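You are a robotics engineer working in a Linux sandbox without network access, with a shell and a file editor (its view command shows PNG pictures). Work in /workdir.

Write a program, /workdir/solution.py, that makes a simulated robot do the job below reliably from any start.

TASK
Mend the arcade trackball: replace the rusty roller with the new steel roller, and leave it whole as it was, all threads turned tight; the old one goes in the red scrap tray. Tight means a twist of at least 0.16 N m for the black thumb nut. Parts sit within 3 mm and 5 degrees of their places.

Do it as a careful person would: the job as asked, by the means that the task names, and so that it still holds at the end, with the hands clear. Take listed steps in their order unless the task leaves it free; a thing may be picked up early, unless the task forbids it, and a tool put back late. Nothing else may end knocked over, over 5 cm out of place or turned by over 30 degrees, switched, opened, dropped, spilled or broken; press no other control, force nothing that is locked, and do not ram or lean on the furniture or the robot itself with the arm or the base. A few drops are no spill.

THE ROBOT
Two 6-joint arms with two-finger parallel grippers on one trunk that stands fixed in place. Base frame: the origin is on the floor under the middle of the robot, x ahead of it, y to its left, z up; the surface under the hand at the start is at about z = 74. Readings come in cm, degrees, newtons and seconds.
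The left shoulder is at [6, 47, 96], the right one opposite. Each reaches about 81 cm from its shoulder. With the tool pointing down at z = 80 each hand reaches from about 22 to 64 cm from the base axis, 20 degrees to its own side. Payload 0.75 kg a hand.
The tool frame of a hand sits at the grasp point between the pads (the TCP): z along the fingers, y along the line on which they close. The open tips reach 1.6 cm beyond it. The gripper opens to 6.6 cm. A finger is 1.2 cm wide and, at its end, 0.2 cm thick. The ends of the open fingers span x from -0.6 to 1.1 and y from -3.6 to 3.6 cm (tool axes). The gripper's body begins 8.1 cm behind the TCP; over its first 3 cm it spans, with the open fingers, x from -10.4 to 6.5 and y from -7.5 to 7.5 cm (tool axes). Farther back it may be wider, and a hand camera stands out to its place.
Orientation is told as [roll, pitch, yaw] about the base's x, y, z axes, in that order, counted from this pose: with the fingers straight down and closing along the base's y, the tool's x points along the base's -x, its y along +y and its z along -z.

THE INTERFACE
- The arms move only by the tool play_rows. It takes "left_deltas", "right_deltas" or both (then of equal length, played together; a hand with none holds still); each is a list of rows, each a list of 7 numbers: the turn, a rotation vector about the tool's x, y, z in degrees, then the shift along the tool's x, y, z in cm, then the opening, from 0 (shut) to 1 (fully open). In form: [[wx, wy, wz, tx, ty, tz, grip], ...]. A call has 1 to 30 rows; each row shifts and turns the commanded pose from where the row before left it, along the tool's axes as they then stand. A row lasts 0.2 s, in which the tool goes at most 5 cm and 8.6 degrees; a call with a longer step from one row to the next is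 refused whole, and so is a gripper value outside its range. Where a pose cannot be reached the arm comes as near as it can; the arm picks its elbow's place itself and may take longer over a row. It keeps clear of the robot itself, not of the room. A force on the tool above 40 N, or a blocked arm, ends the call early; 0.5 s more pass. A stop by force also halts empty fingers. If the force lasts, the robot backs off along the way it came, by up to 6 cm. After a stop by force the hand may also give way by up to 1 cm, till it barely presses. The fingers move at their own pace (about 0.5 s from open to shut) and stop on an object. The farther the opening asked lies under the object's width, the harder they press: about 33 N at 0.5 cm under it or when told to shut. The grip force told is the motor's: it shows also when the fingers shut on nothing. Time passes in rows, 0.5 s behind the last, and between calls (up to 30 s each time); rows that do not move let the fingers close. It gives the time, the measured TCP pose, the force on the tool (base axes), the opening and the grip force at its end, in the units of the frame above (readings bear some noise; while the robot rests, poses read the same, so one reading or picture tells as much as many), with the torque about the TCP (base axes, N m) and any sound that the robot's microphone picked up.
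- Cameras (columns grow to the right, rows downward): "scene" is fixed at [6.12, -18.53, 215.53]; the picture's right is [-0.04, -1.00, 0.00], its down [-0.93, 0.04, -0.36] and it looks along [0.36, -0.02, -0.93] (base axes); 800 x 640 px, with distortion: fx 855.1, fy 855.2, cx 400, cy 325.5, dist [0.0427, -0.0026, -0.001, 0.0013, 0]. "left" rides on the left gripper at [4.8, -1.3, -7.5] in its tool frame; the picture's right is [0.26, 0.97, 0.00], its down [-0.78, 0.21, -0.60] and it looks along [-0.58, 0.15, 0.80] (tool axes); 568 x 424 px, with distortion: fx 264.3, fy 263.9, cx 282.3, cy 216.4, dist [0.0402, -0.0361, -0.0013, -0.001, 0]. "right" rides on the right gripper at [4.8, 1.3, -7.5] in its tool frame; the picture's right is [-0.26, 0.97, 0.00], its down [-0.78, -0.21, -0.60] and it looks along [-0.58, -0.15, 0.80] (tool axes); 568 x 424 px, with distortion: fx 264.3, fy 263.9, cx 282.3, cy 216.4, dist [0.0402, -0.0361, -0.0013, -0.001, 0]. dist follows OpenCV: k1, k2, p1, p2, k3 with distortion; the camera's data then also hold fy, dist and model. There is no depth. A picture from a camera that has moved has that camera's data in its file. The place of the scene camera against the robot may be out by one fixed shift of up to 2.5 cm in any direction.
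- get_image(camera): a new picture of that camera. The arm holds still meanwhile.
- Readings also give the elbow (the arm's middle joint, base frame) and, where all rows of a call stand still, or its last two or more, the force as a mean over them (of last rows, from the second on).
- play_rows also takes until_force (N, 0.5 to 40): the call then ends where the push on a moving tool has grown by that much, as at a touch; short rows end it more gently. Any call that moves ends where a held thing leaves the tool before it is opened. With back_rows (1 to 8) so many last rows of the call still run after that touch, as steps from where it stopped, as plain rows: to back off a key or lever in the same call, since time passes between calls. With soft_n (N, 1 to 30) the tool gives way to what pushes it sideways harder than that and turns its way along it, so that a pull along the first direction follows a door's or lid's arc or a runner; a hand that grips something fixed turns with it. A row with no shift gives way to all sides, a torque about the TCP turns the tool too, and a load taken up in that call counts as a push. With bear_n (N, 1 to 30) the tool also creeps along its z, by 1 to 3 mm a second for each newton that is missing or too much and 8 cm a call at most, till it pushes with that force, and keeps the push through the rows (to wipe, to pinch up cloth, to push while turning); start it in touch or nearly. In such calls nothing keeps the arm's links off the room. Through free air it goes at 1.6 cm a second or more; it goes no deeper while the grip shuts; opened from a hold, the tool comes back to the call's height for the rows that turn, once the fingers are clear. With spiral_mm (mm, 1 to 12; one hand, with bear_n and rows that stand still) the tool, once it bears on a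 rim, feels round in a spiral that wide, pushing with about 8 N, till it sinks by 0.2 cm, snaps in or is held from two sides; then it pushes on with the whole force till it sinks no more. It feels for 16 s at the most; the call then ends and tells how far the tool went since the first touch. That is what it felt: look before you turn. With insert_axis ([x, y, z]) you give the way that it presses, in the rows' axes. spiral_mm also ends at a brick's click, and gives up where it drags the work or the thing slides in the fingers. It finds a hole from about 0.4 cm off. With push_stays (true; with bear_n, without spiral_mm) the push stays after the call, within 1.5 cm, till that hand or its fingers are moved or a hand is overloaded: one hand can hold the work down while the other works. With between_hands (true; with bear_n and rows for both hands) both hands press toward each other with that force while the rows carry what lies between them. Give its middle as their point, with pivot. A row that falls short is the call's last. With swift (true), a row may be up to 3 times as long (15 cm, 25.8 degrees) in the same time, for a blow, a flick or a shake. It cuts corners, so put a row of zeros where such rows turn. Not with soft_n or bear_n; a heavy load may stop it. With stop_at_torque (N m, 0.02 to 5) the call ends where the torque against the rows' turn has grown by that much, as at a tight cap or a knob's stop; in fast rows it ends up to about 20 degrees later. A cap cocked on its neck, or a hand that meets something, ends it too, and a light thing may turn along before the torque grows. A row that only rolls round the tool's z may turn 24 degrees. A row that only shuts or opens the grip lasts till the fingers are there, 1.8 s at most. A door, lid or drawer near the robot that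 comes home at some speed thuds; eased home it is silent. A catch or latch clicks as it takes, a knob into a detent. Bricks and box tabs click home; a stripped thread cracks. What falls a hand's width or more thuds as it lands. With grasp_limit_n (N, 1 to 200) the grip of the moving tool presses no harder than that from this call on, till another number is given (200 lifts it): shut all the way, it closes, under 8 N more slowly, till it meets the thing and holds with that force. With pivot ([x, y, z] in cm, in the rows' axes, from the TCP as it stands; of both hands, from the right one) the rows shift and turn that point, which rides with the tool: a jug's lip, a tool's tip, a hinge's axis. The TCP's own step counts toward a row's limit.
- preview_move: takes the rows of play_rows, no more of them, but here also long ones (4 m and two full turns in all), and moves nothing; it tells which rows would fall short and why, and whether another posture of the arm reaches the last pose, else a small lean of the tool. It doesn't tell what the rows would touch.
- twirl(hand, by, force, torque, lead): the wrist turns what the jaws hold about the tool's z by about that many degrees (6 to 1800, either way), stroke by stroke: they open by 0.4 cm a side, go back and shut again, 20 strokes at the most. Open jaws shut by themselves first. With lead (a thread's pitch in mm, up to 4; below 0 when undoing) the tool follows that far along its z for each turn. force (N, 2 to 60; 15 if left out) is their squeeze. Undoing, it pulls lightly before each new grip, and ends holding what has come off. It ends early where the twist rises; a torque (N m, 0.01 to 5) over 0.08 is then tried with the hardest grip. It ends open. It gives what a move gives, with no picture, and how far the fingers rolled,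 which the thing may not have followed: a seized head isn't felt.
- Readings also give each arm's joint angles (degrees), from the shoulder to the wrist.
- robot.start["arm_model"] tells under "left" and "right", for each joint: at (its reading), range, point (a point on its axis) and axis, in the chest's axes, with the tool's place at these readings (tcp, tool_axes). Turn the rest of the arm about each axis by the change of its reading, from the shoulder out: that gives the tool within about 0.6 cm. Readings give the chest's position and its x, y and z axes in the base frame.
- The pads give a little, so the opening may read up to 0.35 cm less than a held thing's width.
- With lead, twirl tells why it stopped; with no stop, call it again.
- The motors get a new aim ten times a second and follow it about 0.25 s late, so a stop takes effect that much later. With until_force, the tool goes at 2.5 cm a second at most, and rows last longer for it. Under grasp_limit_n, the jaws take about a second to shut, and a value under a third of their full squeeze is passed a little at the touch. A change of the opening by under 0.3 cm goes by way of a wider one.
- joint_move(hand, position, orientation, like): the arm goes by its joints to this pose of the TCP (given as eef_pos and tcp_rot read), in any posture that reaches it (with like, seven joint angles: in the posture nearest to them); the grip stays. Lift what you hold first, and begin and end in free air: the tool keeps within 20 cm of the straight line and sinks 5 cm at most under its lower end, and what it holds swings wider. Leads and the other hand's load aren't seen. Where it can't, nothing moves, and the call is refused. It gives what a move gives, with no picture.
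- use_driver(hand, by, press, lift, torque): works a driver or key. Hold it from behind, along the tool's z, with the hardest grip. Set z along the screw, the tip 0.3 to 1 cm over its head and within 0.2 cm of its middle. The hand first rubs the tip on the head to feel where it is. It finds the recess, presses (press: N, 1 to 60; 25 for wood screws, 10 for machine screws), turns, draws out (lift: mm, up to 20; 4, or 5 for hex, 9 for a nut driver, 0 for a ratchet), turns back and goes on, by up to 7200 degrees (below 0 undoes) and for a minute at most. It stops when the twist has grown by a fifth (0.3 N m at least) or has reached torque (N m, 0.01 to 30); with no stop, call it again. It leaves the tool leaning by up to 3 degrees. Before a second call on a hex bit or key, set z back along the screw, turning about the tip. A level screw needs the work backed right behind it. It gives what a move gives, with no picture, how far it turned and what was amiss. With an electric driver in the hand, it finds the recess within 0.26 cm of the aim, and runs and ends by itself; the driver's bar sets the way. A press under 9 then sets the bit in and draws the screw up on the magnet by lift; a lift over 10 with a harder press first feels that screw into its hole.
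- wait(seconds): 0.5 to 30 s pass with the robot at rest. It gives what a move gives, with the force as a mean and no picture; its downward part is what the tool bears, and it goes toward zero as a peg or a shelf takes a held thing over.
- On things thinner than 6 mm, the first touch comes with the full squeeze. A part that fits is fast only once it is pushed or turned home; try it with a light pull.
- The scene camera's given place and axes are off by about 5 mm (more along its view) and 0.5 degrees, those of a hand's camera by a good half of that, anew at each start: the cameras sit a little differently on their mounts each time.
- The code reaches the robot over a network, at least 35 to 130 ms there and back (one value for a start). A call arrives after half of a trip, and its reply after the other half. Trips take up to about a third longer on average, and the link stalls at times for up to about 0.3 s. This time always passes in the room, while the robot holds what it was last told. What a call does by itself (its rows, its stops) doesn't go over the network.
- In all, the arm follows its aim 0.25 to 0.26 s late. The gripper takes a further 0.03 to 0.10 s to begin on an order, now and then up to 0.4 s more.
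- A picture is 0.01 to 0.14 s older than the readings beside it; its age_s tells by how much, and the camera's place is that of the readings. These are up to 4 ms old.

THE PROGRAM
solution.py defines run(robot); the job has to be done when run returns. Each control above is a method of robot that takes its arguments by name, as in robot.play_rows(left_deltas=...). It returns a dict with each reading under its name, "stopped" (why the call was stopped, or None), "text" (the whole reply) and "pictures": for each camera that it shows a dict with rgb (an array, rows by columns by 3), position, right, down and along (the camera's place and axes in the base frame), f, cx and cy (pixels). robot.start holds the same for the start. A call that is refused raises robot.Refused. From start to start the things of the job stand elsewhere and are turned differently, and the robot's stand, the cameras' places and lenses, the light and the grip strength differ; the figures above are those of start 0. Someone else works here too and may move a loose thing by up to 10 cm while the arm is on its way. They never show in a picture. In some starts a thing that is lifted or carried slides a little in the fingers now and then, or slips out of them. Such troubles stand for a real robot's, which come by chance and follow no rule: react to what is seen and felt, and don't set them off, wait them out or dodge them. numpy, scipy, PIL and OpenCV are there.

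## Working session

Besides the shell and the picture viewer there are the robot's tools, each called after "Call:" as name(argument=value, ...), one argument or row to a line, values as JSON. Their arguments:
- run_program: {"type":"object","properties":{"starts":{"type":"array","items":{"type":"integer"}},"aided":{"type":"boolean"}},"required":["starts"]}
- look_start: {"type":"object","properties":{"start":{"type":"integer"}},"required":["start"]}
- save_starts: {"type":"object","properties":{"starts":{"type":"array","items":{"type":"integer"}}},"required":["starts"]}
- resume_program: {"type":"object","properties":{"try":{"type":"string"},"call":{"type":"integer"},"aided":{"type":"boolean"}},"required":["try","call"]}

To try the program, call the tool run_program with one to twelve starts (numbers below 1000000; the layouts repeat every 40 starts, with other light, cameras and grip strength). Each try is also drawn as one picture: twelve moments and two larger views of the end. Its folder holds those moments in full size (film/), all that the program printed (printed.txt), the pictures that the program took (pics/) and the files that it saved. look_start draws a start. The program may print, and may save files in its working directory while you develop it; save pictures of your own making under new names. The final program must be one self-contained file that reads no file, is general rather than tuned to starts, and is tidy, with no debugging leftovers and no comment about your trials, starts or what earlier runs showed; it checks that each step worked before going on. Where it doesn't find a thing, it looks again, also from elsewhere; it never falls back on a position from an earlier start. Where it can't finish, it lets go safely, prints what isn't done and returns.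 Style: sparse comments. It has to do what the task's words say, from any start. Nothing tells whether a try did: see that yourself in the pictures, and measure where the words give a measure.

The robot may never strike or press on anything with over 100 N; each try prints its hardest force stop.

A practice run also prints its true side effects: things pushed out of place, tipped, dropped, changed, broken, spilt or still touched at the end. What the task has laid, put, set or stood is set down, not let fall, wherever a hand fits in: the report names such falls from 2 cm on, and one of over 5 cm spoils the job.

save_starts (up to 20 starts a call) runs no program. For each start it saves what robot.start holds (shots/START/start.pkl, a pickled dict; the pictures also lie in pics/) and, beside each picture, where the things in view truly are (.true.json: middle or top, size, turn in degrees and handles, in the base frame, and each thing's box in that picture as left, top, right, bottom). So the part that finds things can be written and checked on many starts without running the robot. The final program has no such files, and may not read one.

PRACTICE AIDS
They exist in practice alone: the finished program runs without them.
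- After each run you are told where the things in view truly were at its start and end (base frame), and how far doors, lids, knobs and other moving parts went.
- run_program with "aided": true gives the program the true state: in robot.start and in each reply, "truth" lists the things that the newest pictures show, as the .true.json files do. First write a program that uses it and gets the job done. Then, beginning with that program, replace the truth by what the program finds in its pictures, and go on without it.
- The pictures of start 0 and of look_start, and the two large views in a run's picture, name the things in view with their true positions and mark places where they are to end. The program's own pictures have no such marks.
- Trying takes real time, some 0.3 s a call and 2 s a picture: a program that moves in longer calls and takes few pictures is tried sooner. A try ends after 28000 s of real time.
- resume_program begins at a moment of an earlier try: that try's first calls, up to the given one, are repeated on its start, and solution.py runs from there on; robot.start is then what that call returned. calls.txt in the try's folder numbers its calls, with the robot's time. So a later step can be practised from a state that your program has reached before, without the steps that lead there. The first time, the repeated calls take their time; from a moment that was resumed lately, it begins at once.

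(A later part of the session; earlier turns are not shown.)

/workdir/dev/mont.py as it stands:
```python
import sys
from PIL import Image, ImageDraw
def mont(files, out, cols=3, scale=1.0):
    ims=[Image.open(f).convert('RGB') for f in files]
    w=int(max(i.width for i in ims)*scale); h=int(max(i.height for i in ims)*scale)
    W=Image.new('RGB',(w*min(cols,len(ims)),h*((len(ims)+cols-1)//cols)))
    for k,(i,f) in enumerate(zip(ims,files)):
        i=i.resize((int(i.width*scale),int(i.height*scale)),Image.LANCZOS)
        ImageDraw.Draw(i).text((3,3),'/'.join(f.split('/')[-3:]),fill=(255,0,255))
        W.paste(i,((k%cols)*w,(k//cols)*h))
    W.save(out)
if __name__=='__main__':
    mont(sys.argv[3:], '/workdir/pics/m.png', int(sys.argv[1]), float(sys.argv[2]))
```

View /workdir/pics/t.png

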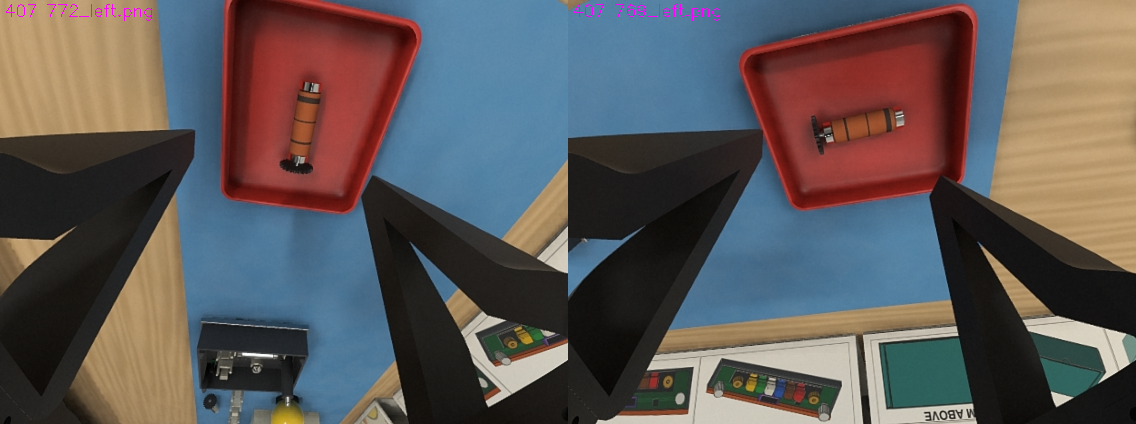

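Call:
run_program(
  starts=[414,415,416,417,418,420,423,425],
)

```text
start 414: the program ran to its end; ended at 2134 s after 1314 calls; force stops 0; side effects: none; picture: runs/068_start414/film.png
truly, at the start (base frame, cm): new steel roller middle [34.6, -3.6, 74.9], turned -169.0 degrees; large yellow ball middle [46.0, -4.0, 79.6], turned -90.0 degrees; cream trackball cover middle [46.9, -4.0, 80.7], turned -90.0 degrees; black thumb nut middle [51.6, -4.0, 82.0], turned -90.0 degrees; red scrap tray top [47.5, 27.0, 75.2], turned -90.0 degrees; arcade trackball housing middle [46.9, -4.0, 78.3], turned -90.0 degrees; red scrap tray middle [47.5, 27.0, 76.0], turned -90.0 degrees; blue work board middle [53.5, -4.0, 75.4], turned -90.0 degrees; red trackball ball middle [49.6, 53.0, 76.4], turned 3.0 degrees; small white dish middle [49.6, 53.0, 75.0], turned 3.0 degrees
truly, at the end (base frame, cm): new steel roller middle [43.5, -5.7, 77.1], turned -90.0 degrees; steel roller middle [47.9, -1.4, 77.1], turned 0.0 degrees; large yellow ball middle [46.0, -3.9, 79.6], turned -84.0 degrees; cream trackball cover middle [46.9, -4.0, 80.7], turned -90.0 degrees; black thumb nut middle [51.7, -4.0, 82.0], turned -63.0 degrees; rusty roller middle [47.6, 26.6, 76.1], turned -90.0 degrees; red scrap tray top [47.5, 27.0, 75.2], turned -90.0 degrees; red scrap tray middle [47.5, 27.0, 76.0], turned -90.0 degrees; red trackball ball middle [49.6, 53.0, 76.4], turned 3.0 degrees; small white dish middle [49.6, 53.0, 75.0], turned 3.0 degrees
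Done: find the parts
Done: take off the thumb nut
Done: take off the cover
Done: take out the ball
Done: put the rusty roller in the scrap tray
Done: seat the new roller
Done: seat the ball
Done: seat the cover
The twist on the thumb nut reads 0.43 N m.
The twist on the thumb nut reads 0.30 N m.
Done: screw the thumb nut tight
The trackball stands 0.09 cm from its place.
Done: slide the trackball back to its place

start 415: the program ran to its end; ended at 2056 s after 1280 calls; force stops 0; side effects: none; picture: runs/068_start415/film.png
truly, at the start (base frame, cm): new steel roller middle [35.4, -0.8, 74.9], turned 37.0 degrees; large yellow ball middle [46.0, -4.0, 79.6], turned -90.0 degrees; cream trackball cover middle [46.8, -4.0, 80.7], turned -90.0 degrees; black thumb nut middle [51.6, -4.0, 82.0], turned -90.0 degrees; red scrap tray top [47.5, 27.0, 75.2], turned -90.0 degrees; red scrap tray middle [47.5, 27.0, 76.0], turned -90.0 degrees; arcade trackball housing middle [46.9, -4.0, 78.3], turned -90.0 degrees; blue work board middle [53.5, -4.0, 75.4], turned -90.0 degrees
truly, at the end (base frame, cm): new steel roller middle [43.5, -5.7, 77.1], turned -89.0 degrees; large yellow ball middle [46.0, -3.9, 79.6], turned -86.0 degrees; cream trackball cover middle [46.9, -3.9, 80.7], turned -89.0 degrees; black thumb nut middle [51.6, -3.8, 82.0], turned -74.0 degrees; rusty roller middle [47.6, 26.6, 76.1], turned -91.0 degrees; red scrap tray top [47.5, 27.0, 75.2], turned -90.0 degrees; red trackball ball middle [47.1, 48.4, 76.4], turned -2.0 degrees; small white dish middle [47.1, 48.4, 75.0], turned -2.0 degrees; red scrap tray middle [47.5, 27.0, 76.0], turned -90.0 degrees
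Done: find the parts
Done: take off the thumb nut
Done: take off the cover
Done: take out the ball
Done: put the rusty roller in the scrap tray
Done: seat the new roller
Done: seat the ball
Done: seat the cover
The twist on the thumb nut reads 0.39 N m.
The twist on the thumb nut reads 0.40 N m.
Done: screw the thumb nut tight
The trackball stands 0.11 cm from its place.
Done: slide the trackball back to its place

start 416: the program ran to its end; ended at 2036 s after 1318 calls; force stops 0; side effects: none; picture: runs/068_start416/film.png
truly, at the start (base frame, cm): new steel roller middle [50.5, -14.1, 75.7], turned 37.0 degrees; large yellow ball middle [46.0, -4.0, 79.6], turned -90.0 degrees; cream trackball cover middle [46.8, -4.0, 80.7], turned -90.0 degrees; black thumb nut middle [51.6, -4.0, 82.0], turned -90.0 degrees; red scrap tray top [47.5, 27.0, 75.2], turned -90.0 degrees; arcade trackball housing middle [46.9, -4.0, 78.3], turned -90.0 degrees; red scrap tray middle [47.5, 27.0, 76.0], turned -90.0 degrees; blue work board middle [53.5, -4.0, 75.4], turned -90.0 degrees
truly, at the end (base frame, cm): large yellow ball middle [46.1, -4.0, 79.6], turned -87.0 degrees; cream trackball cover middle [47.0, -4.0, 80.7], turned -89.0 degrees; black thumb nut middle [51.8, -4.0, 82.0], turned -55.0 degrees; rusty roller middle [47.7, 26.6, 76.1], turned -90.0 degrees; red scrap tray top [47.5, 27.0, 75.2], turned -90.0 degrees; red trackball ball middle [44.0, 50.5, 76.4], turned -5.0 degrees; small white dish middle [44.0, 50.5, 75.0], turned -5.0 degrees; red scrap tray middle [47.5, 27.0, 76.0], turned -90.0 degrees
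Done: find the parts
Done: take off the thumb nut
Done: take off the cover
Done: take out the ball
Done: put the rusty roller in the scrap tray
Done: seat the new roller
Done: seat the ball
Trying again, because the cover is not where it was.
Done: seat the cover
The twist on the thumb nut reads 0.35 N m.
The twist on the thumb nut reads 0.39 N m.
Done: screw the thumb nut tight
The trackball stands 0.16 cm from its place.
Done: slide the trackball back to its place

start 417: the program ran to its end; ended at 2420 s after 1525 calls; force stops 0; side effects: none; picture: runs/068_start417/film.png
truly, at the start (base frame, cm): new steel roller middle [56.5, -18.6, 75.7], turned 110.0 degrees; large yellow ball middle [46.0, -4.0, 79.6], turned -90.0 degrees; cream trackball cover middle [46.9, -4.0, 80.7], turned -90.0 degrees; black thumb nut middle [51.6, -4.0, 82.0], turned -90.0 degrees; red scrap tray top [47.5, 27.0, 75.2], turned -90.0 degrees; red scrap tray middle [47.5, 27.0, 76.0], turned -90.0 degrees; arcade trackball housing middle [46.9, -4.0, 78.3], turned -90.0 degrees; blue work board middle [53.5, -4.0, 75.4], turned -90.0 degrees; red trackball ball middle [49.9, 45.1, 76.4], turned 1.0 degrees; small white dish middle [49.9, 45.1, 75.0], turned 1.0 degrees
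truly, at the end (base frame, cm): new steel roller middle [43.5, -5.8, 77.1], turned -90.0 degrees; steel roller middle [47.8, -1.4, 77.1], turned 0.0 degrees; large yellow ball middle [46.0, -4.0, 79.6], turned -87.0 degrees; cream trackball cover middle [46.8, -4.0, 80.7], turned -90.0 degrees; rusty roller middle [47.5, 26.7, 76.1], turned -90.0 degrees; red scrap tray top [47.5, 27.0, 75.2], turned -90.0 degrees; red trackball ball middle [49.9, 45.1, 76.4], turned 1.0 degrees; small white dish middle [49.9, 45.1, 75.0], turned 1.0 degrees; red scrap tray middle [47.5, 27.0, 76.0], turned -90.0 degrees
Done: find the parts
Done: take off the thumb nut
Done: take off the cover
Trying again, because the new roller slipped out of the fingers.
Trying again, because the new roller slipped out of the fingers.
Done: take out the ball
Done: put the rusty roller in the scrap tray
Trying again, because the new roller slipped out of the fingers.
Trying again, because the new roller slipped out of the fingers.
Done: seat the new roller
Done: seat the ball
Done: seat the cover
The twist on the thumb nut reads 0.32 N m.
The twist on the thumb nut reads 0.41 N m.
Done: screw the thumb nut tight
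The trackball stands 0.05 cm from its place.
Done: slide the trackball back to its place

start 418: the program ran to its end; ended at 1970 s after 1236 calls; force stops 0; side effects: none; picture: runs/068_start418/film.png
truly, at the start (base frame, cm): new steel roller middle [39.1, -23.7, 75.5], turned 177.0 degrees; large yellow ball middle [46.0, -9.0, 79.6], turned -90.0 degrees; cream trackball cover middle [46.8, -9.0, 80.7], turned -90.0 degrees; black thumb nut middle [51.6, -9.0, 82.0], turned -90.0 degrees; red scrap tray top [47.5, 22.0, 75.2], turned -90.0 degrees; red scrap tray middle [47.5, 22.0, 76.0], turned -90.0 degrees; arcade trackball housing middle [46.9, -9.0, 78.3], turned -90.0 degrees; blue work board middle [53.5, -9.0, 75.4], turned -90.0 degrees; red trackball ball middle [43.7, 41.1, 76.4], turned 1.0 degrees; small white dish middle [43.7, 41.1, 75.0], turned 1.0 degrees
truly, at the end (base frame, cm): new steel roller middle [43.4, -10.9, 77.1], turned -89.0 degrees; steel roller middle [47.8, -6.4, 77.1], turned 1.0 degrees; large yellow ball middle [45.9, -9.0, 79.6], turned -89.0 degrees; cream trackball cover middle [46.9, -9.0, 80.7], turned -89.0 degrees; black thumb nut middle [51.6, -9.0, 82.0], turned -87.0 degrees; rusty roller middle [47.5, 21.7, 76.1], turned -89.0 degrees; red scrap tray top [47.5, 22.0, 75.2], turned -90.0 degrees; red scrap tray middle [47.5, 22.0, 76.0], turned -90.0 degrees
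Done: find the parts
Done: take off the thumb nut
Done: take off the cover
Done: take out the ball
Done: put the rusty roller in the scrap tray
Done: seat the new roller
Done: seat the ball
Done: seat the cover
Trying again, because the thumb nut is not where it was.
The twist on the thumb nut reads 0.39 N m.
The twist on the thumb nut reads 0.40 N m.
Done: screw the thumb nut tight
The trackball stands 0.08 cm from its place.
Done: slide the trackball back to its place

start 420: the program ran to its end; ended at 2238 s after 1480 calls; force stops 0; side effects: none; picture: runs/068_start420/film.png
truly, at the start (base frame, cm): new steel roller middle [53.1, -20.7, 76.1], turned 136.0 degrees; large yellow ball middle [46.0, -4.0, 79.6], turned -90.0 degrees; cream trackball cover middle [46.8, -4.0, 80.7], turned -90.0 degrees; black thumb nut middle [51.6, -4.0, 82.0], turned -90.0 degrees; red scrap tray top [47.5, 27.0, 75.2], turned -90.0 degrees; arcade trackball housing middle [46.9, -4.0, 78.3], turned -90.0 degrees; red scrap tray middle [47.5, 27.0, 76.0], turned -90.0 degrees; blue work board middle [53.5, -4.0, 75.4], turned -90.0 degrees
truly, at the end (base frame, cm): large yellow ball middle [46.1, -4.0, 79.6], turned -93.0 degrees; cream trackball cover middle [46.9, -4.0, 80.7], turned -91.0 degrees; black thumb nut middle [51.7, -4.1, 82.0], turned -105.0 degrees; rusty roller middle [47.8, 26.7, 76.1], turned -89.0 degrees; red scrap tray top [47.5, 27.0, 75.2], turned -90.0 degrees; red trackball ball middle [47.4, 45.3, 76.4], turned 14.0 degrees; small white dish middle [47.4, 45.3, 75.0], turned 14.0 degrees; red scrap tray middle [47.5, 27.0, 76.0], turned -90.0 degrees
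Done: find the parts
Done: take off the thumb nut
Done: take off the cover
Trying again, because the new roller slipped out of the fingers.
Done: take out the ball
Done: put the rusty roller in the scrap tray
Done: seat the new roller
Done: seat the ball
Done: seat the cover
The twist on the thumb nut reads 0.30 N m.
The twist on the thumb nut reads 0.41 N m.
Done: screw the thumb nut tight
The trackball stands 0.12 cm from its place.
Done: slide the trackball back to its place

start 423: the program ran to its end; ended at 2320 s after 1512 calls; force stops 0; side effects: none; picture: runs/068_start423/film.png
truly, at the start (base frame, cm): new steel roller middle [52.4, -33.2, 75.7], turned -77.0 degrees; large yellow ball middle [51.0, -9.0, 79.6], turned -90.0 degrees; cream trackball cover middle [51.8, -9.0, 80.7], turned -90.0 degrees; black thumb nut middle [56.6, -9.0, 82.0], turned -90.0 degrees; red scrap tray top [52.5, 22.0, 75.2], turned -90.0 degrees; red scrap tray middle [52.5, 22.0, 76.0], turned -90.0 degrees; arcade trackball housing middle [51.8, -9.0, 78.3], turned -90.0 degrees; blue work board middle [58.5, -9.0, 75.4], turned -90.0 degrees
truly, at the end (base frame, cm): new steel roller middle [48.4, -10.9, 77.1], turned -90.0 degrees; large yellow ball middle [50.9, -9.1, 79.6], turned -90.0 degrees; cream trackball cover middle [51.8, -9.1, 80.7], turned -90.0 degrees; black thumb nut middle [56.6, -9.1, 82.0], turned -63.0 degrees; rusty roller middle [52.5, 21.6, 76.1], turned -90.0 degrees; red scrap tray top [52.5, 22.0, 75.2], turned -90.0 degrees; red trackball ball middle [49.1, 46.1, 76.4], turned 15.0 degrees; small white dish middle [49.1, 46.1, 75.0], turned 15.0 degrees; red scrap tray middle [52.5, 22.0, 76.0],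 turned -90.0 degrees
Done: find the parts
Done: take off the thumb nut
Done: take off the cover
Done: take out the ball
Done: put the rusty roller in the scrap tray
Trying again, because the new roller slipped out of the fingers.
Trying again, because the new roller is not where it was.
Done: seat the new roller
Done: seat the ball
Done: seat the cover
The twist on the thumb nut reads 0.12 N m.
The twist on the thumb nut reads 0.34 N m.
The twist on the thumb nut reads 0.48 N m.
Done: screw the thumb nut tight
The trackball stands 0.13 cm from its place.
Done: slide the trackball back to its place

start 425: the program ran to its end; ended at 2102 s after 1350 calls; force stops 0; side effects: none; picture: runs/068_start425/film.png
truly, at the start (base frame, cm): new steel roller middle [40.6, -29.7, 75.7], turned 87.0 degrees; large yellow ball middle [46.0, -4.0, 79.6], turned -90.0 degrees; cream trackball cover middle [46.8, -4.0, 80.7], turned -90.0 degrees; black thumb nut middle [51.6, -4.0, 82.0], turned -90.0 degrees; red scrap tray top [47.5, 27.0, 75.2], turned -90.0 degrees; arcade trackball housing middle [46.9, -4.0, 78.3], turned -90.0 degrees; red scrap tray middle [47.5, 27.0, 76.0], turned -90.0 degrees; blue work board middle [53.5, -4.0, 75.4], turned -90.0 degrees
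truly, at the end (base frame, cm): large yellow ball middle [46.1, -3.9, 79.6], turned -90.0 degrees; cream trackball cover middle [47.0, -3.9, 80.7], turned -90.0 degrees; black thumb nut middle [51.7, -3.8, 82.0], turned -54.0 degrees; rusty roller middle [47.5, 26.7, 76.1], turned -89.0 degrees; red scrap tray top [47.5, 27.0, 75.2], turned -90.0 degrees; red trackball ball middle [48.9, 47.6, 76.4], turned 21.0 degrees; small white dish middle [48.9, 47.6, 75.0], turned 21.0 degrees; red scrap tray middle [47.5, 27.0, 76.0], turned -90.0 degrees
Done: find the parts
Done: take off the thumb nut
Done: take off the cover
Done: take out the ball
Done: put the rusty roller in the scrap tray
Done: seat the new roller
Done: seat the ball
Done: seat the cover
The twist on the thumb nut reads 0.29 N m.
The twist on the thumb nut reads 0.40 N m.
Done: screw the thumb nut tight
The trackball stands 0.14 cm from its place.
Done: slide the trackball back to its place
```

```bash
cd /workdir && python3 dev/mont.py 3 0.8 $(ls runs/068_start417/pics/*.png | sort -t/ -k4 -n | tail -3) && cp pics/m.png pics/t.png && python3 dev/last_open.py 068_start416 068_start420 068_start425
```

```text
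(no output)
```

View /workdir/pics/t.png

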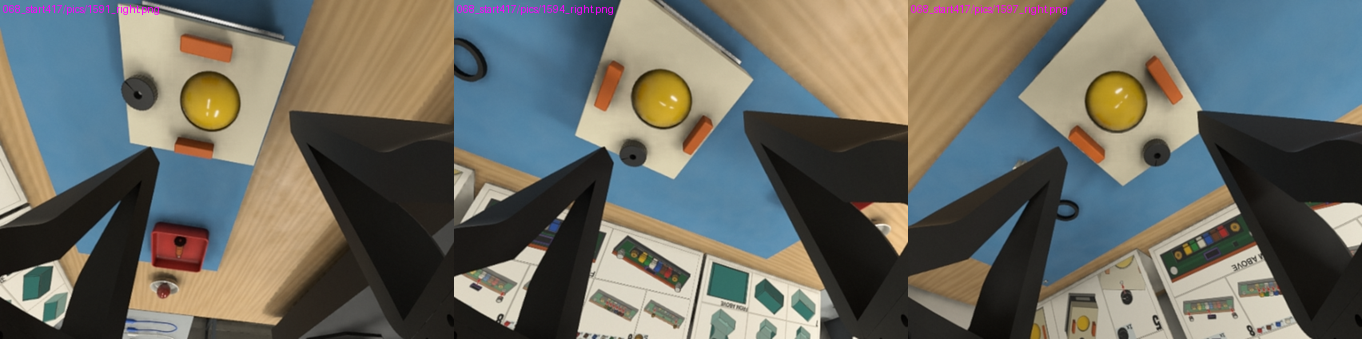

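View /workdir/pics/m.png

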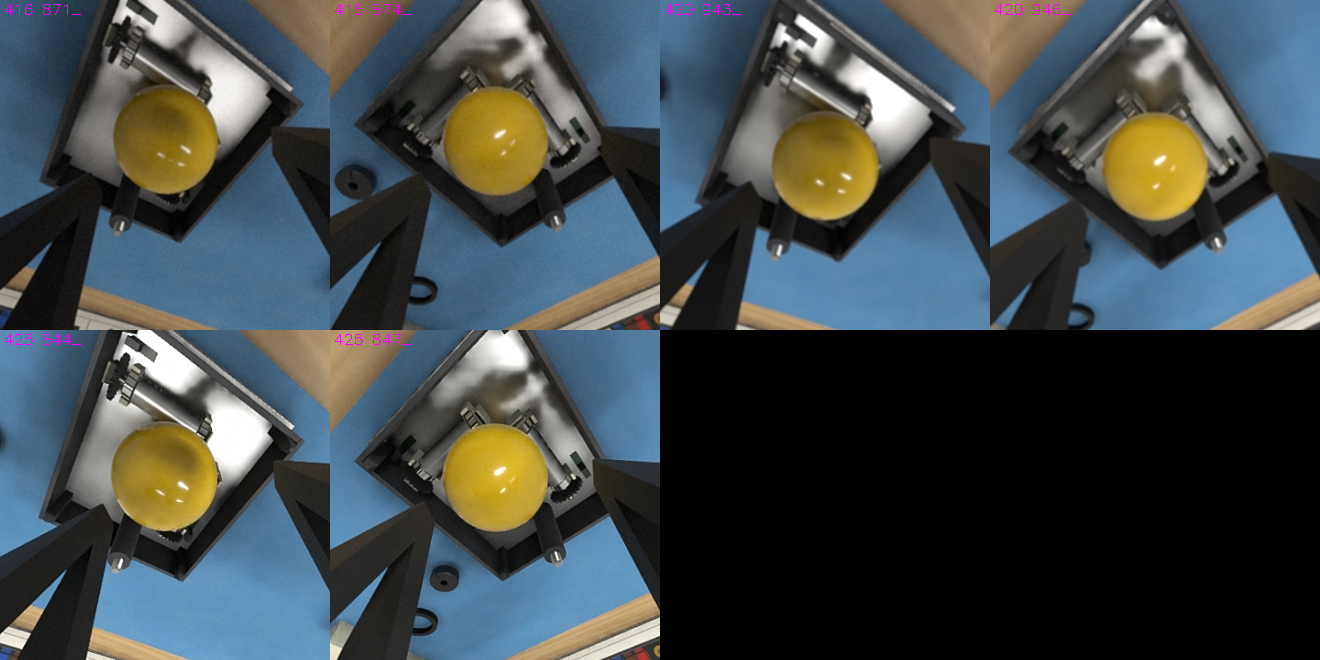

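Call:
run_program(
  starts=[426,429,430,431,432,434,436,437],
)

```text
start 426: the program ran to its end; ended at 1932 s after 1287 calls; force stops 0; side effects: none; picture: runs/069_start426/film.png
truly, at the start (base frame, cm): new steel roller middle [53.0, -27.5, 75.7], turned -102.0 degrees; large yellow ball middle [51.0, -9.0, 79.6], turned -90.0 degrees; cream trackball cover middle [51.8, -9.0, 80.7], turned -90.0 degrees; black thumb nut middle [56.6, -9.0, 82.0], turned -90.0 degrees; red scrap tray top [52.5, 22.0, 75.2], turned -90.0 degrees; red scrap tray middle [52.5, 22.0, 76.0], turned -90.0 degrees; arcade trackball housing middle [51.9, -9.0, 78.3], turned -90.0 degrees; blue work board middle [58.5, -9.0, 75.4], turned -90.0 degrees
truly, at the end (base frame, cm): new steel roller middle [48.5, -10.7, 77.1], turned -90.0 degrees; steel roller middle [52.9, -6.4, 77.1], turned 0.0 degrees; large yellow ball middle [51.0, -8.9, 79.6], turned -91.0 degrees; cream trackball cover middle [51.9, -9.0, 80.7], turned -90.0 degrees; black thumb nut middle [56.7, -9.0, 82.0], turned -104.0 degrees; rusty roller middle [52.5, 21.6, 76.1], turned -91.0 degrees; red scrap tray top [52.5, 22.0, 75.2], turned -90.0 degrees; red scrap tray middle [52.5, 22.0, 76.0], turned -90.0 degrees
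Done: find the parts
Done: take off the thumb nut
Done: take off the cover
Done: take out the ball
Done: put the rusty roller in the scrap tray
Done: seat the new roller
Done: seat the ball
Done: seat the cover
The twist on the thumb nut reads 0.39 N m.
The twist on the thumb nut reads 0.41 N m.
Done: screw the thumb nut tight
The trackball stands 0.05 cm from its place.
Done: slide the trackball back to its place

start 429: the program ran to its end; ended at 1996 s after 1242 calls; force stops 0; side effects: none; picture: runs/069_start429/film.png
truly, at the start (base frame, cm): new steel roller middle [42.1, -30.3, 75.7], turned -177.0 degrees; large yellow ball middle [46.0, -4.0, 79.6], turned -90.0 degrees; cream trackball cover middle [46.9, -4.0, 80.7], turned -90.0 degrees; black thumb nut middle [51.6, -4.0, 82.0], turned -90.0 degrees; red scrap tray top [47.5, 27.0, 75.2], turned -90.0 degrees; red scrap tray middle [47.5, 27.0, 76.0], turned -90.0 degrees; arcade trackball housing middle [46.9, -4.0, 78.3], turned -90.0 degrees; blue work board middle [53.5, -4.0, 75.4], turned -90.0 degrees
truly, at the end (base frame, cm): large yellow ball middle [46.2, -3.9, 79.6], turned -87.0 degrees; cream trackball cover middle [47.0, -3.9, 80.7], turned -89.0 degrees; black thumb nut middle [51.8, -3.9, 82.0], turned -45.0 degrees; rusty roller middle [47.6, 26.6, 76.1], turned -91.0 degrees; red scrap tray top [47.5, 27.0, 75.2], turned -90.0 degrees; red scrap tray middle [47.5, 27.0, 76.0], turned -90.0 degrees; red trackball ball middle [50.0, 53.5, 76.4], turned -31.0 degrees; small white dish middle [50.0, 53.5, 75.0], turned -31.0 degrees
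Done: find the parts
Done: take off the thumb nut
Done: take off the cover
Done: take out the ball
Done: put the rusty roller in the scrap tray
Done: seat the new roller
Done: seat the ball
Done: seat the cover
The twist on the thumb nut reads 0.40 N m.
The twist on the thumb nut reads 0.47 N m.
Done: screw the thumb nut tight
The trackball stands 0.15 cm from its place.
Done: slide the trackball back to its place

start 430: the program ran to its end; ended at 1936 s after 1208 calls; force stops 0; side effects: none; picture: runs/069_start430/film.png
truly, at the start (base frame, cm): new steel roller middle [59.1, -16.5, 75.7], turned 109.0 degrees; large yellow ball middle [46.0, -9.0, 79.6], turned -90.0 degrees; cream trackball cover middle [46.8, -9.0, 80.7], turned -90.0 degrees; black thumb nut middle [51.6, -9.0, 82.0], turned -90.0 degrees; red scrap tray top [47.5, 22.0, 75.2], turned -90.0 degrees; red scrap tray middle [47.5, 22.0, 76.0], turned -90.0 degrees; arcade trackball housing middle [46.9, -9.0, 78.3], turned -90.0 degrees; blue work board middle [53.5, -9.0, 75.4], turned -90.0 degrees
truly, at the end (base frame, cm): new steel roller middle [43.5, -10.9, 77.1], turned -90.0 degrees; steel roller middle [47.8, -6.5, 77.1], turned 0.0 degrees; large yellow ball middle [46.0, -9.0, 79.6], turned -87.0 degrees; cream trackball cover middle [46.9, -9.0, 80.7], turned -90.0 degrees; black thumb nut middle [51.6, -9.0, 82.0], turned 5.0 degrees; rusty roller middle [47.5, 21.5, 76.1], turned -90.0 degrees; red scrap tray top [47.5, 22.0, 75.2], turned -90.0 degrees; red scrap tray middle [47.5, 22.0, 76.0], turned -90.0 degrees
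Done: find the parts
Done: take off the thumb nut
Done: take off the cover
Done: take out the ball
Done: put the rusty roller in the scrap tray
Done: seat the new roller
Done: seat the ball
Done: seat the cover
The twist on the thumb nut reads 0.28 N m.
The twist on the thumb nut reads 0.39 N m.
Done: screw the thumb nut tight
The trackball stands 0.09 cm from its place.
Done: slide the trackball back to its place

start 431: the program ran to its end; ended at 2233 s after 1448 calls; force stops 0; side effects: none; picture: runs/069_start431/film.png
truly, at the start (base frame, cm): new steel roller middle [61.7, -25.7, 75.7], turned 162.0 degrees; cream trackball cover middle [51.8, -14.0, 80.7], turned -90.0 degrees; black thumb nut middle [56.6, -14.0, 82.0], turned -90.0 degrees; red scrap tray top [52.5, 17.0, 75.2], turned -90.0 degrees; red scrap tray middle [52.5, 17.0, 76.0], turned -90.0 degrees; arcade trackball housing middle [51.9, -14.0, 78.3], turned -90.0 degrees; red trackball ball middle [51.6, 37.2, 76.4], turned 31.0 degrees; blue work board middle [58.5, -14.0, 75.4], turned -90.0 degrees; small white dish middle [51.6, 37.2, 75.0], turned 31.0 degrees
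truly, at the end (base frame, cm): new steel roller middle [48.4, -15.7, 77.1], turned -91.0 degrees; steel roller middle [52.8, -11.4, 77.1], turned -1.0 degrees; large yellow ball middle [50.9, -13.9, 79.6], turned -107.0 degrees; cream trackball cover middle [51.8, -14.0, 80.7], turned -91.0 degrees; black thumb nut middle [56.5, -14.0, 82.0], turned -109.0 degrees; rusty roller middle [52.6, 16.7, 76.1], turned -89.0 degrees; red scrap tray top [52.5, 17.0, 75.2], turned -90.0 degrees; red trackball ball middle [51.6, 37.2, 76.4], turned 31.0 degrees; small white dish middle [51.6, 37.2, 75.0], turned 31.0 degrees
Done: find the parts
Done: take off the thumb nut
Done: take off the cover
Done: take out the ball
Done: put the rusty roller in the scrap tray
Done: seat the new roller
Done: seat the ball
Done: seat the cover
The twist on the thumb nut reads 0.40 N m.
The twist on the thumb nut reads 0.34 N m.
Done: screw the thumb nut tight
The trackball stands 0.08 cm from its place.
Done: slide the trackball back to its place

start 432: the program ran to its end; ended at 1927 s after 1243 calls; force stops 0; side effects: none; picture: runs/069_start432/film.png
truly, at the start (base frame, cm): new steel roller middle [40.4, -26.8, 75.5], turned -167.0 degrees; large yellow ball middle [46.0, -4.0, 79.6], turned -90.0 degrees; cream trackball cover middle [46.8, -4.0, 80.7], turned -90.0 degrees; black thumb nut middle [51.6, -4.0, 82.0], turned -90.0 degrees; red scrap tray top [47.5, 27.0, 75.2], turned -90.0 degrees; arcade trackball housing middle [46.9, -4.0, 78.3], turned -90.0 degrees; blue work board middle [53.5, -4.0, 75.4], turned -90.0 degrees; red scrap tray middle [47.5, 27.0, 76.0], turned -90.0 degrees
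truly, at the end (base frame, cm): new steel roller middle [43.5, -5.6, 77.1], turned -90.0 degrees; steel roller middle [47.9, -1.3, 77.1], turned 0.0 degrees; large yellow ball middle [46.0, -3.9, 79.6], turned -89.0 degrees; cream trackball cover middle [46.9, -3.9, 80.7], turned -90.0 degrees; rusty roller middle [47.4, 26.7, 76.1], turned -90.0 degrees; red scrap tray top [47.5, 27.0, 75.2], turned -90.0 degrees; red scrap tray middle [47.5, 27.0, 76.0], turned -90.0 degrees
Done: find the parts
Done: take off the thumb nut
Done: take off the cover
Done: take out the ball
Done: put the rusty roller in the scrap tray
Done: seat the new roller
Done: seat the ball
Done: seat the cover
The twist on the thumb nut reads 0.28 N m.
The twist on the thumb nut reads 0.40 N m.
Done: screw the thumb nut tight
The trackball stands 0.09 cm from its place.
Done: slide the trackball back to its place

start 434: the program ran to its end; ended at 1023 s after 647 calls; force stops 0; side effects: none; picture: runs/069_start434/film.png
truly, at the start (base frame, cm): new steel roller middle [52.8, -25.8, 75.7], turned -175.0 degrees; large yellow ball middle [46.0, -4.0, 79.6], turned -90.0 degrees; cream trackball cover middle [46.8, -4.0, 80.7], turned -90.0 degrees; black thumb nut middle [51.6, -4.0, 82.0], turned -90.0 degrees; red scrap tray top [47.5, 27.0, 75.2], turned -90.0 degrees; arcade trackball housing middle [46.9, -4.0, 78.3], turned -90.0 degrees; blue work board middle [53.5, -4.0, 75.4], turned -90.0 degrees; red scrap tray middle [47.5, 27.0, 76.0], turned -90.0 degrees
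truly, at the end (base frame, cm): new steel roller middle [52.6, -29.2, 75.7], turned -174.0 degrees; steel roller middle [47.9, -1.6, 77.1], turned 0.0 degrees; large yellow ball middle [55.0, -22.5, 77.9], turned -109.0 degrees; cream trackball cover middle [29.4, -4.0, 76.1], turned -90.0 degrees; black thumb nut middle [51.9, -15.0, 75.5], turned -178.0 degrees; rusty roller middle [36.7, -0.9, 74.9], turned -84.0 degrees; red scrap tray top [47.5, 27.0, 75.2], turned -90.0 degrees; red scrap tray middle [47.5, 27.0, 76.0], turned -90.0 degrees; red trackball ball middle [50.8, 50.7, 76.4], turned -26.0 degrees; small white dish middle [50.8, 50.7, 75.0], turned -26.0 degrees
Done: find the parts
Done: take off the thumb nut
Done: take off the cover
Done: take out the ball
Trying again, because the rusty roller slipped out of the fingers.
Stopped, because neither hand can take the rusty roller where it has to go. Not done: put the rusty roller in the scrap tray; seat the new roller; seat the ball; seat the cover; screw the thumb nut tight; slide the trackball back to its place

start 436: the program ran to its end; ended at 2251 s after 1456 calls; force stops 0; side effects: none; picture: runs/069_start436/film.png
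truly, at the start (base frame, cm): new steel roller middle [57.4, -2.6, 75.7], turned -108.0 degrees; large yellow ball middle [46.0, -9.0, 79.6], turned -90.0 degrees; cream trackball cover middle [46.9, -9.0, 80.7], turned -90.0 degrees; black thumb nut middle [51.6, -9.0, 82.0], turned -90.0 degrees; red scrap tray top [47.5, 22.0, 75.2], turned -90.0 degrees; red scrap tray middle [47.5, 22.0, 76.0], turned -90.0 degrees; arcade trackball housing middle [46.9, -9.0, 78.3], turned -90.0 degrees; blue work board middle [53.5, -9.0, 75.4], turned -90.0 degrees
truly, at the end (base frame, cm): new steel roller middle [43.5, -10.9, 77.1], turned -90.0 degrees; steel roller middle [47.9, -6.5, 77.1], turned 0.0 degrees; large yellow ball middle [46.1, -9.0, 79.6], turned -90.0 degrees; cream trackball cover middle [47.0, -9.0, 80.7], turned -90.0 degrees; black thumb nut middle [51.7, -9.1, 82.0], turned -64.0 degrees; rusty roller middle [47.5, 21.6, 76.1], turned -90.0 degrees; red scrap tray top [47.5, 22.0, 75.2], turned -90.0 degrees; red trackball ball middle [46.3, 46.4, 76.4], turned -27.0 degrees; small white dish middle [46.3, 46.4, 75.0], turned -27.0 degrees; red scrap tray middle [47.5, 22.0, 76.0], turned -90.0 degrees
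Done: find the parts
Done: take off the thumb nut
Done: take off the cover
Done: take out the ball
Done: put the rusty roller in the scrap tray
Done: seat the new roller
Done: seat the ball
Done: seat the cover
Trying again, because the thumb nut is not where it was.
The twist on the thumb nut reads 0.35 N m.
The twist on the thumb nut reads 0.27 N m.
Done: screw the thumb nut tight
The trackball stands 0.13 cm from its place.
Done: slide the trackball back to its place

start 437: the program ran to its end; ended at 2072 s after 1289 calls; force stops 0; side effects: none; picture: runs/069_start437/film.png
truly, at the start (base frame, cm): new steel roller middle [35.1, -0.7, 74.9], turned 6.0 degrees; large yellow ball middle [46.0, -4.0, 79.6], turned -90.0 degrees; cream trackball cover middle [46.8, -4.0, 80.7], turned -90.0 degrees; black thumb nut middle [51.6, -4.0, 82.0], turned -90.0 degrees; red scrap tray top [47.5, 27.0, 75.2], turned -90.0 degrees; red scrap tray middle [47.5, 27.0, 76.0], turned -90.0 degrees; arcade trackball housing middle [46.9, -4.0, 78.3], turned -90.0 degrees; blue work board middle [53.5, -4.0, 75.4], turned -90.0 degrees; red trackball ball middle [48.6, 49.6, 76.4], turned 15.0 degrees; small white dish middle [48.6, 49.6, 75.0], turned 15.0 degrees
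truly, at the end (base frame, cm): large yellow ball middle [46.1, -3.9, 79.6], turned -89.0 degrees; cream trackball cover middle [46.9, -4.0, 80.7], turned -89.0 degrees; black thumb nut middle [51.8, -3.8, 82.0], turned -25.0 degrees; red trackball ball middle [48.6, 49.6, 76.4], turned 15.0 degrees; red scrap tray middle [47.5, 27.0, 76.0], turned -90.0 degrees; small white dish middle [48.6, 49.6, 75.0], turned 15.0 degrees
Done: find the parts
Done: take off the thumb nut
Done: take off the cover
Done: take out the ball
Done: put the rusty roller in the scrap tray
Done: seat the new roller
Done: seat the ball
Done: seat the cover
The twist on the thumb nut reads 0.41 N m.
The twist on the thumb nut reads 0.39 N m.
Done: screw the thumb nut tight
The trackball stands 0.12 cm from its place.
Done: slide the trackball back to its place
```

```bash
cd /workdir && python3 dev/mont.py 4 0.6 $(ls runs/069_start434/pics/*.png | sort -t/ -k4 -n | tail -16); cat dev/replay.py
```

```text
"""rebuilds an unaided try's calibration from its pictures"""
exec(open('/workdir/dev/o.py').read())
import os, types
def picture(f): return dict(json.load(open(f[:-3] + 'json')), rgb=cv2.imread(f)[..., ::-1].copy())
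def replay(run, shot_no):
    global J, FILES
    start = pickle.load(open(f'/workdir/shots/{shot_no}/start.pkl', 'rb'))
    FILES = sorted((f for f in glob.glob(f'/workdir/runs/{run}/pics/*.png') if not os.path.basename(f).startswith('000')), key=lambda f: int(os.path.basename(f).split('_')[0]))
    queue = list(FILES)
    def nxt(cam):
        f = next(f for f in queue if f.endswith(cam + '.png')); queue.remove(f); return f
    robot = types.SimpleNamespace(start=start, get_image=lambda camera: dict(pictures={camera: picture(nxt(camera))}))
    J = Job(robot)
    for a in J.arms:
        a.nominal = inv(a.chain(a.q)[0]) @ View(start['pictures'][a.side]).T
        a.q0 = a.q
    def drive(self, path, *a, **k):
        if path: self.q = self.goal = self.aim = path[-1]
        self.support = 0
    Arm.drive = drive
    def look(self):
        v = view_of(nxt(self.side), self.width, self.q); self.q = self.goal = v.q; return v
    Arm.look = look
    J.survey()
    return J
def view_of(f, width=6.61, seed=None):
    if isinstance(f, int): f = next(g for g in FILES if int(os.path.basename(g).split('_')[0]) == f)
    arm = J.right if 'right' in f else J.left
    v = View(picture(f)); goal = v.T @ inv(arm.nominal)
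    if seed is None:
        seed = arm.q0
        for p in arm.line(arm.pose_of(seed), arm.base @ goal): seed = arm.joints_for(p, seed)
    v.q = arm.solve(goal, arm.solve(goal, seed)); v.width = width; v.i = os.path.basename(f)
    return arm.place_camera(v)
```

View /workdir/pics/m.png

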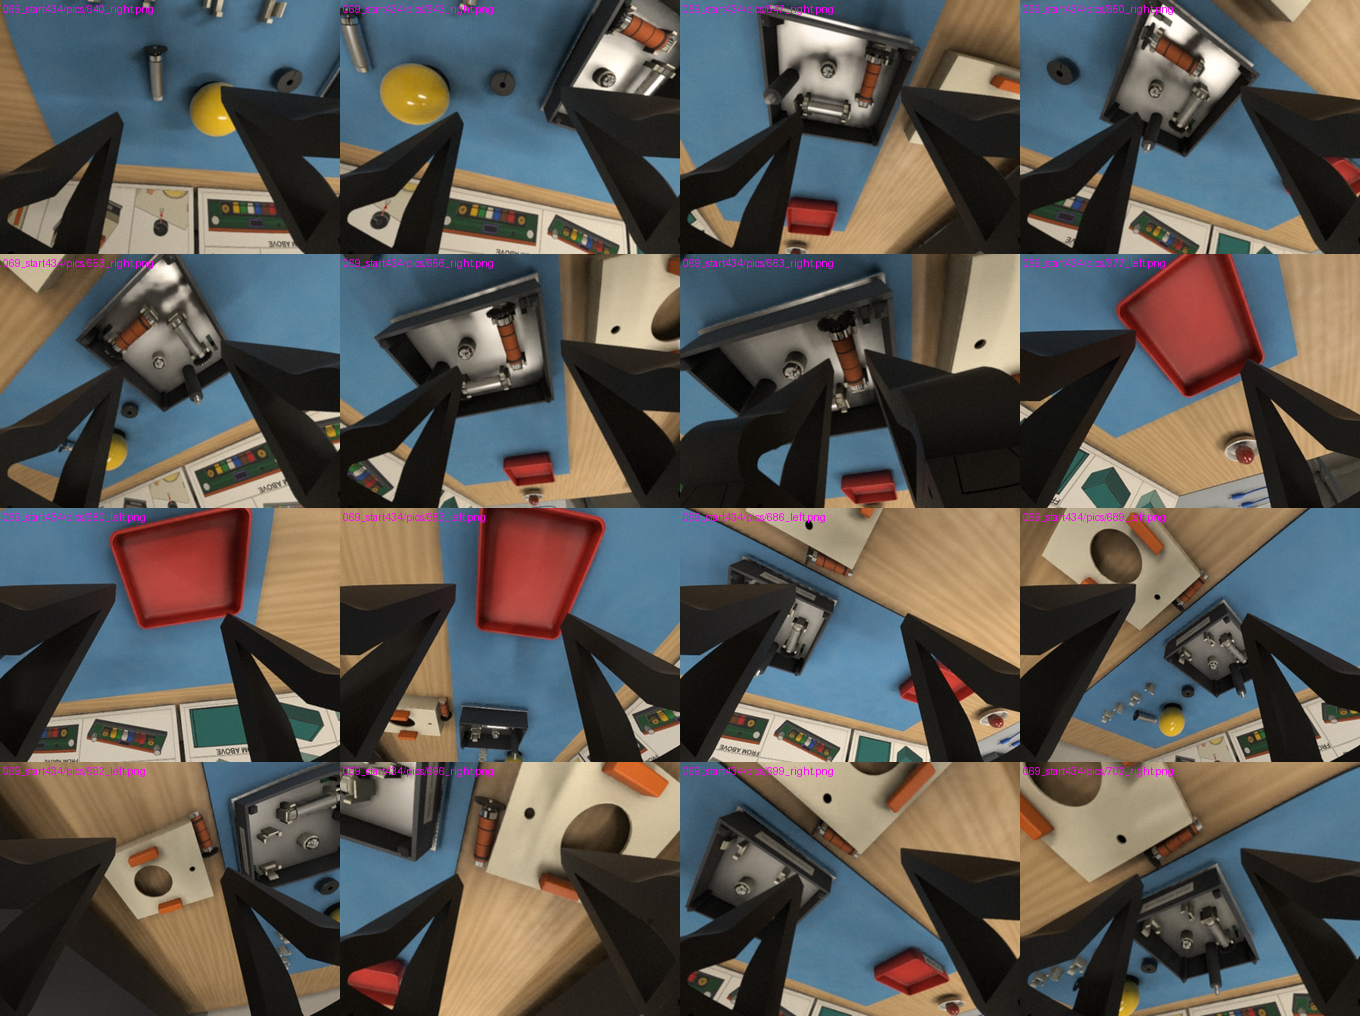

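View /workdir/runs/069_start434/film.png

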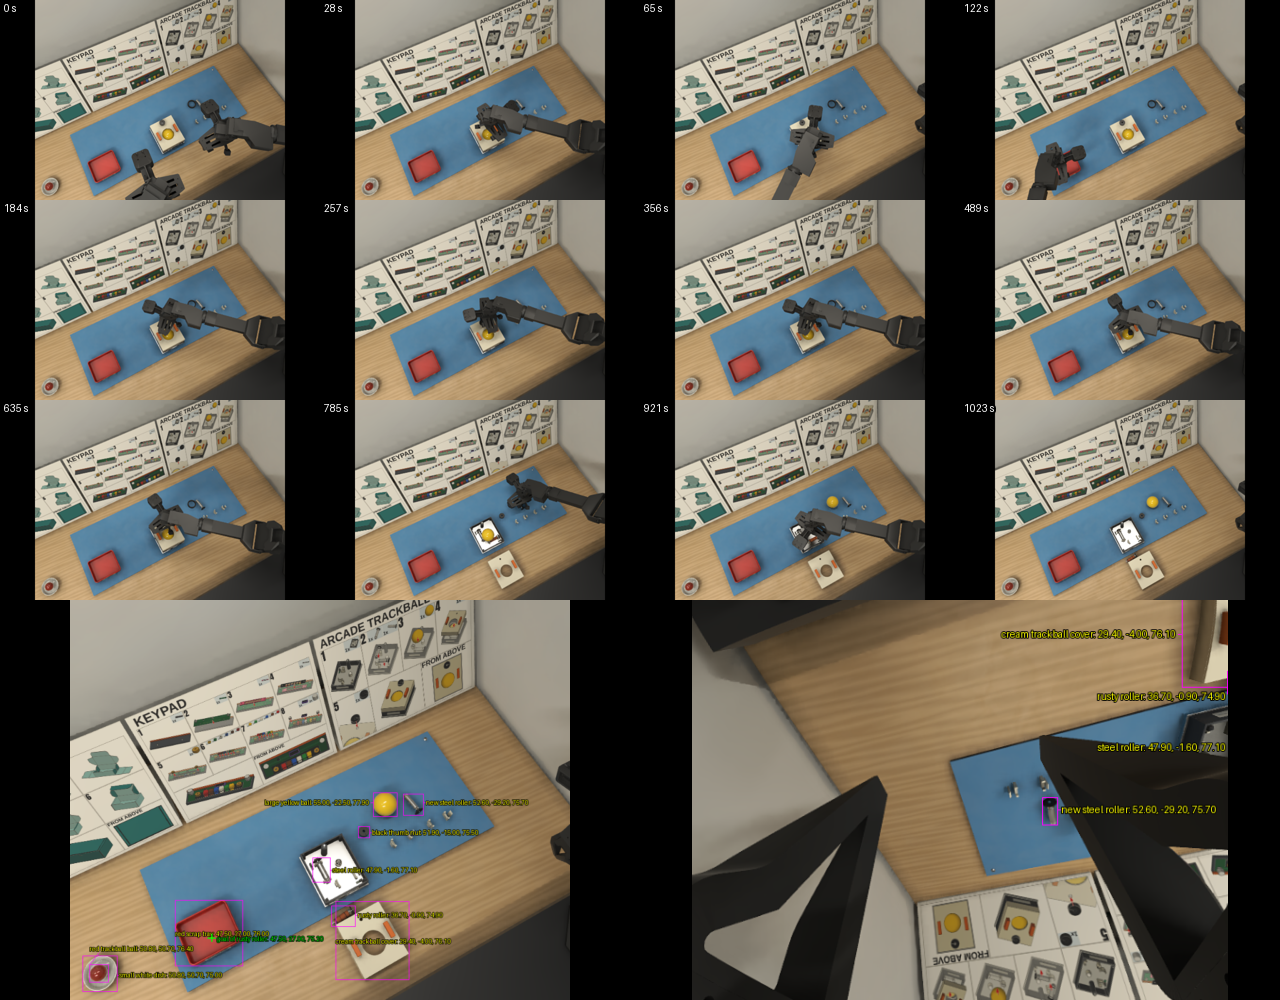

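Call:
save_starts(
  starts=[434],
)

```text
shots/434: start.pkl, pics/000_scene.true.json, pics/000_right.true.json, pics/000_left.true.json
```

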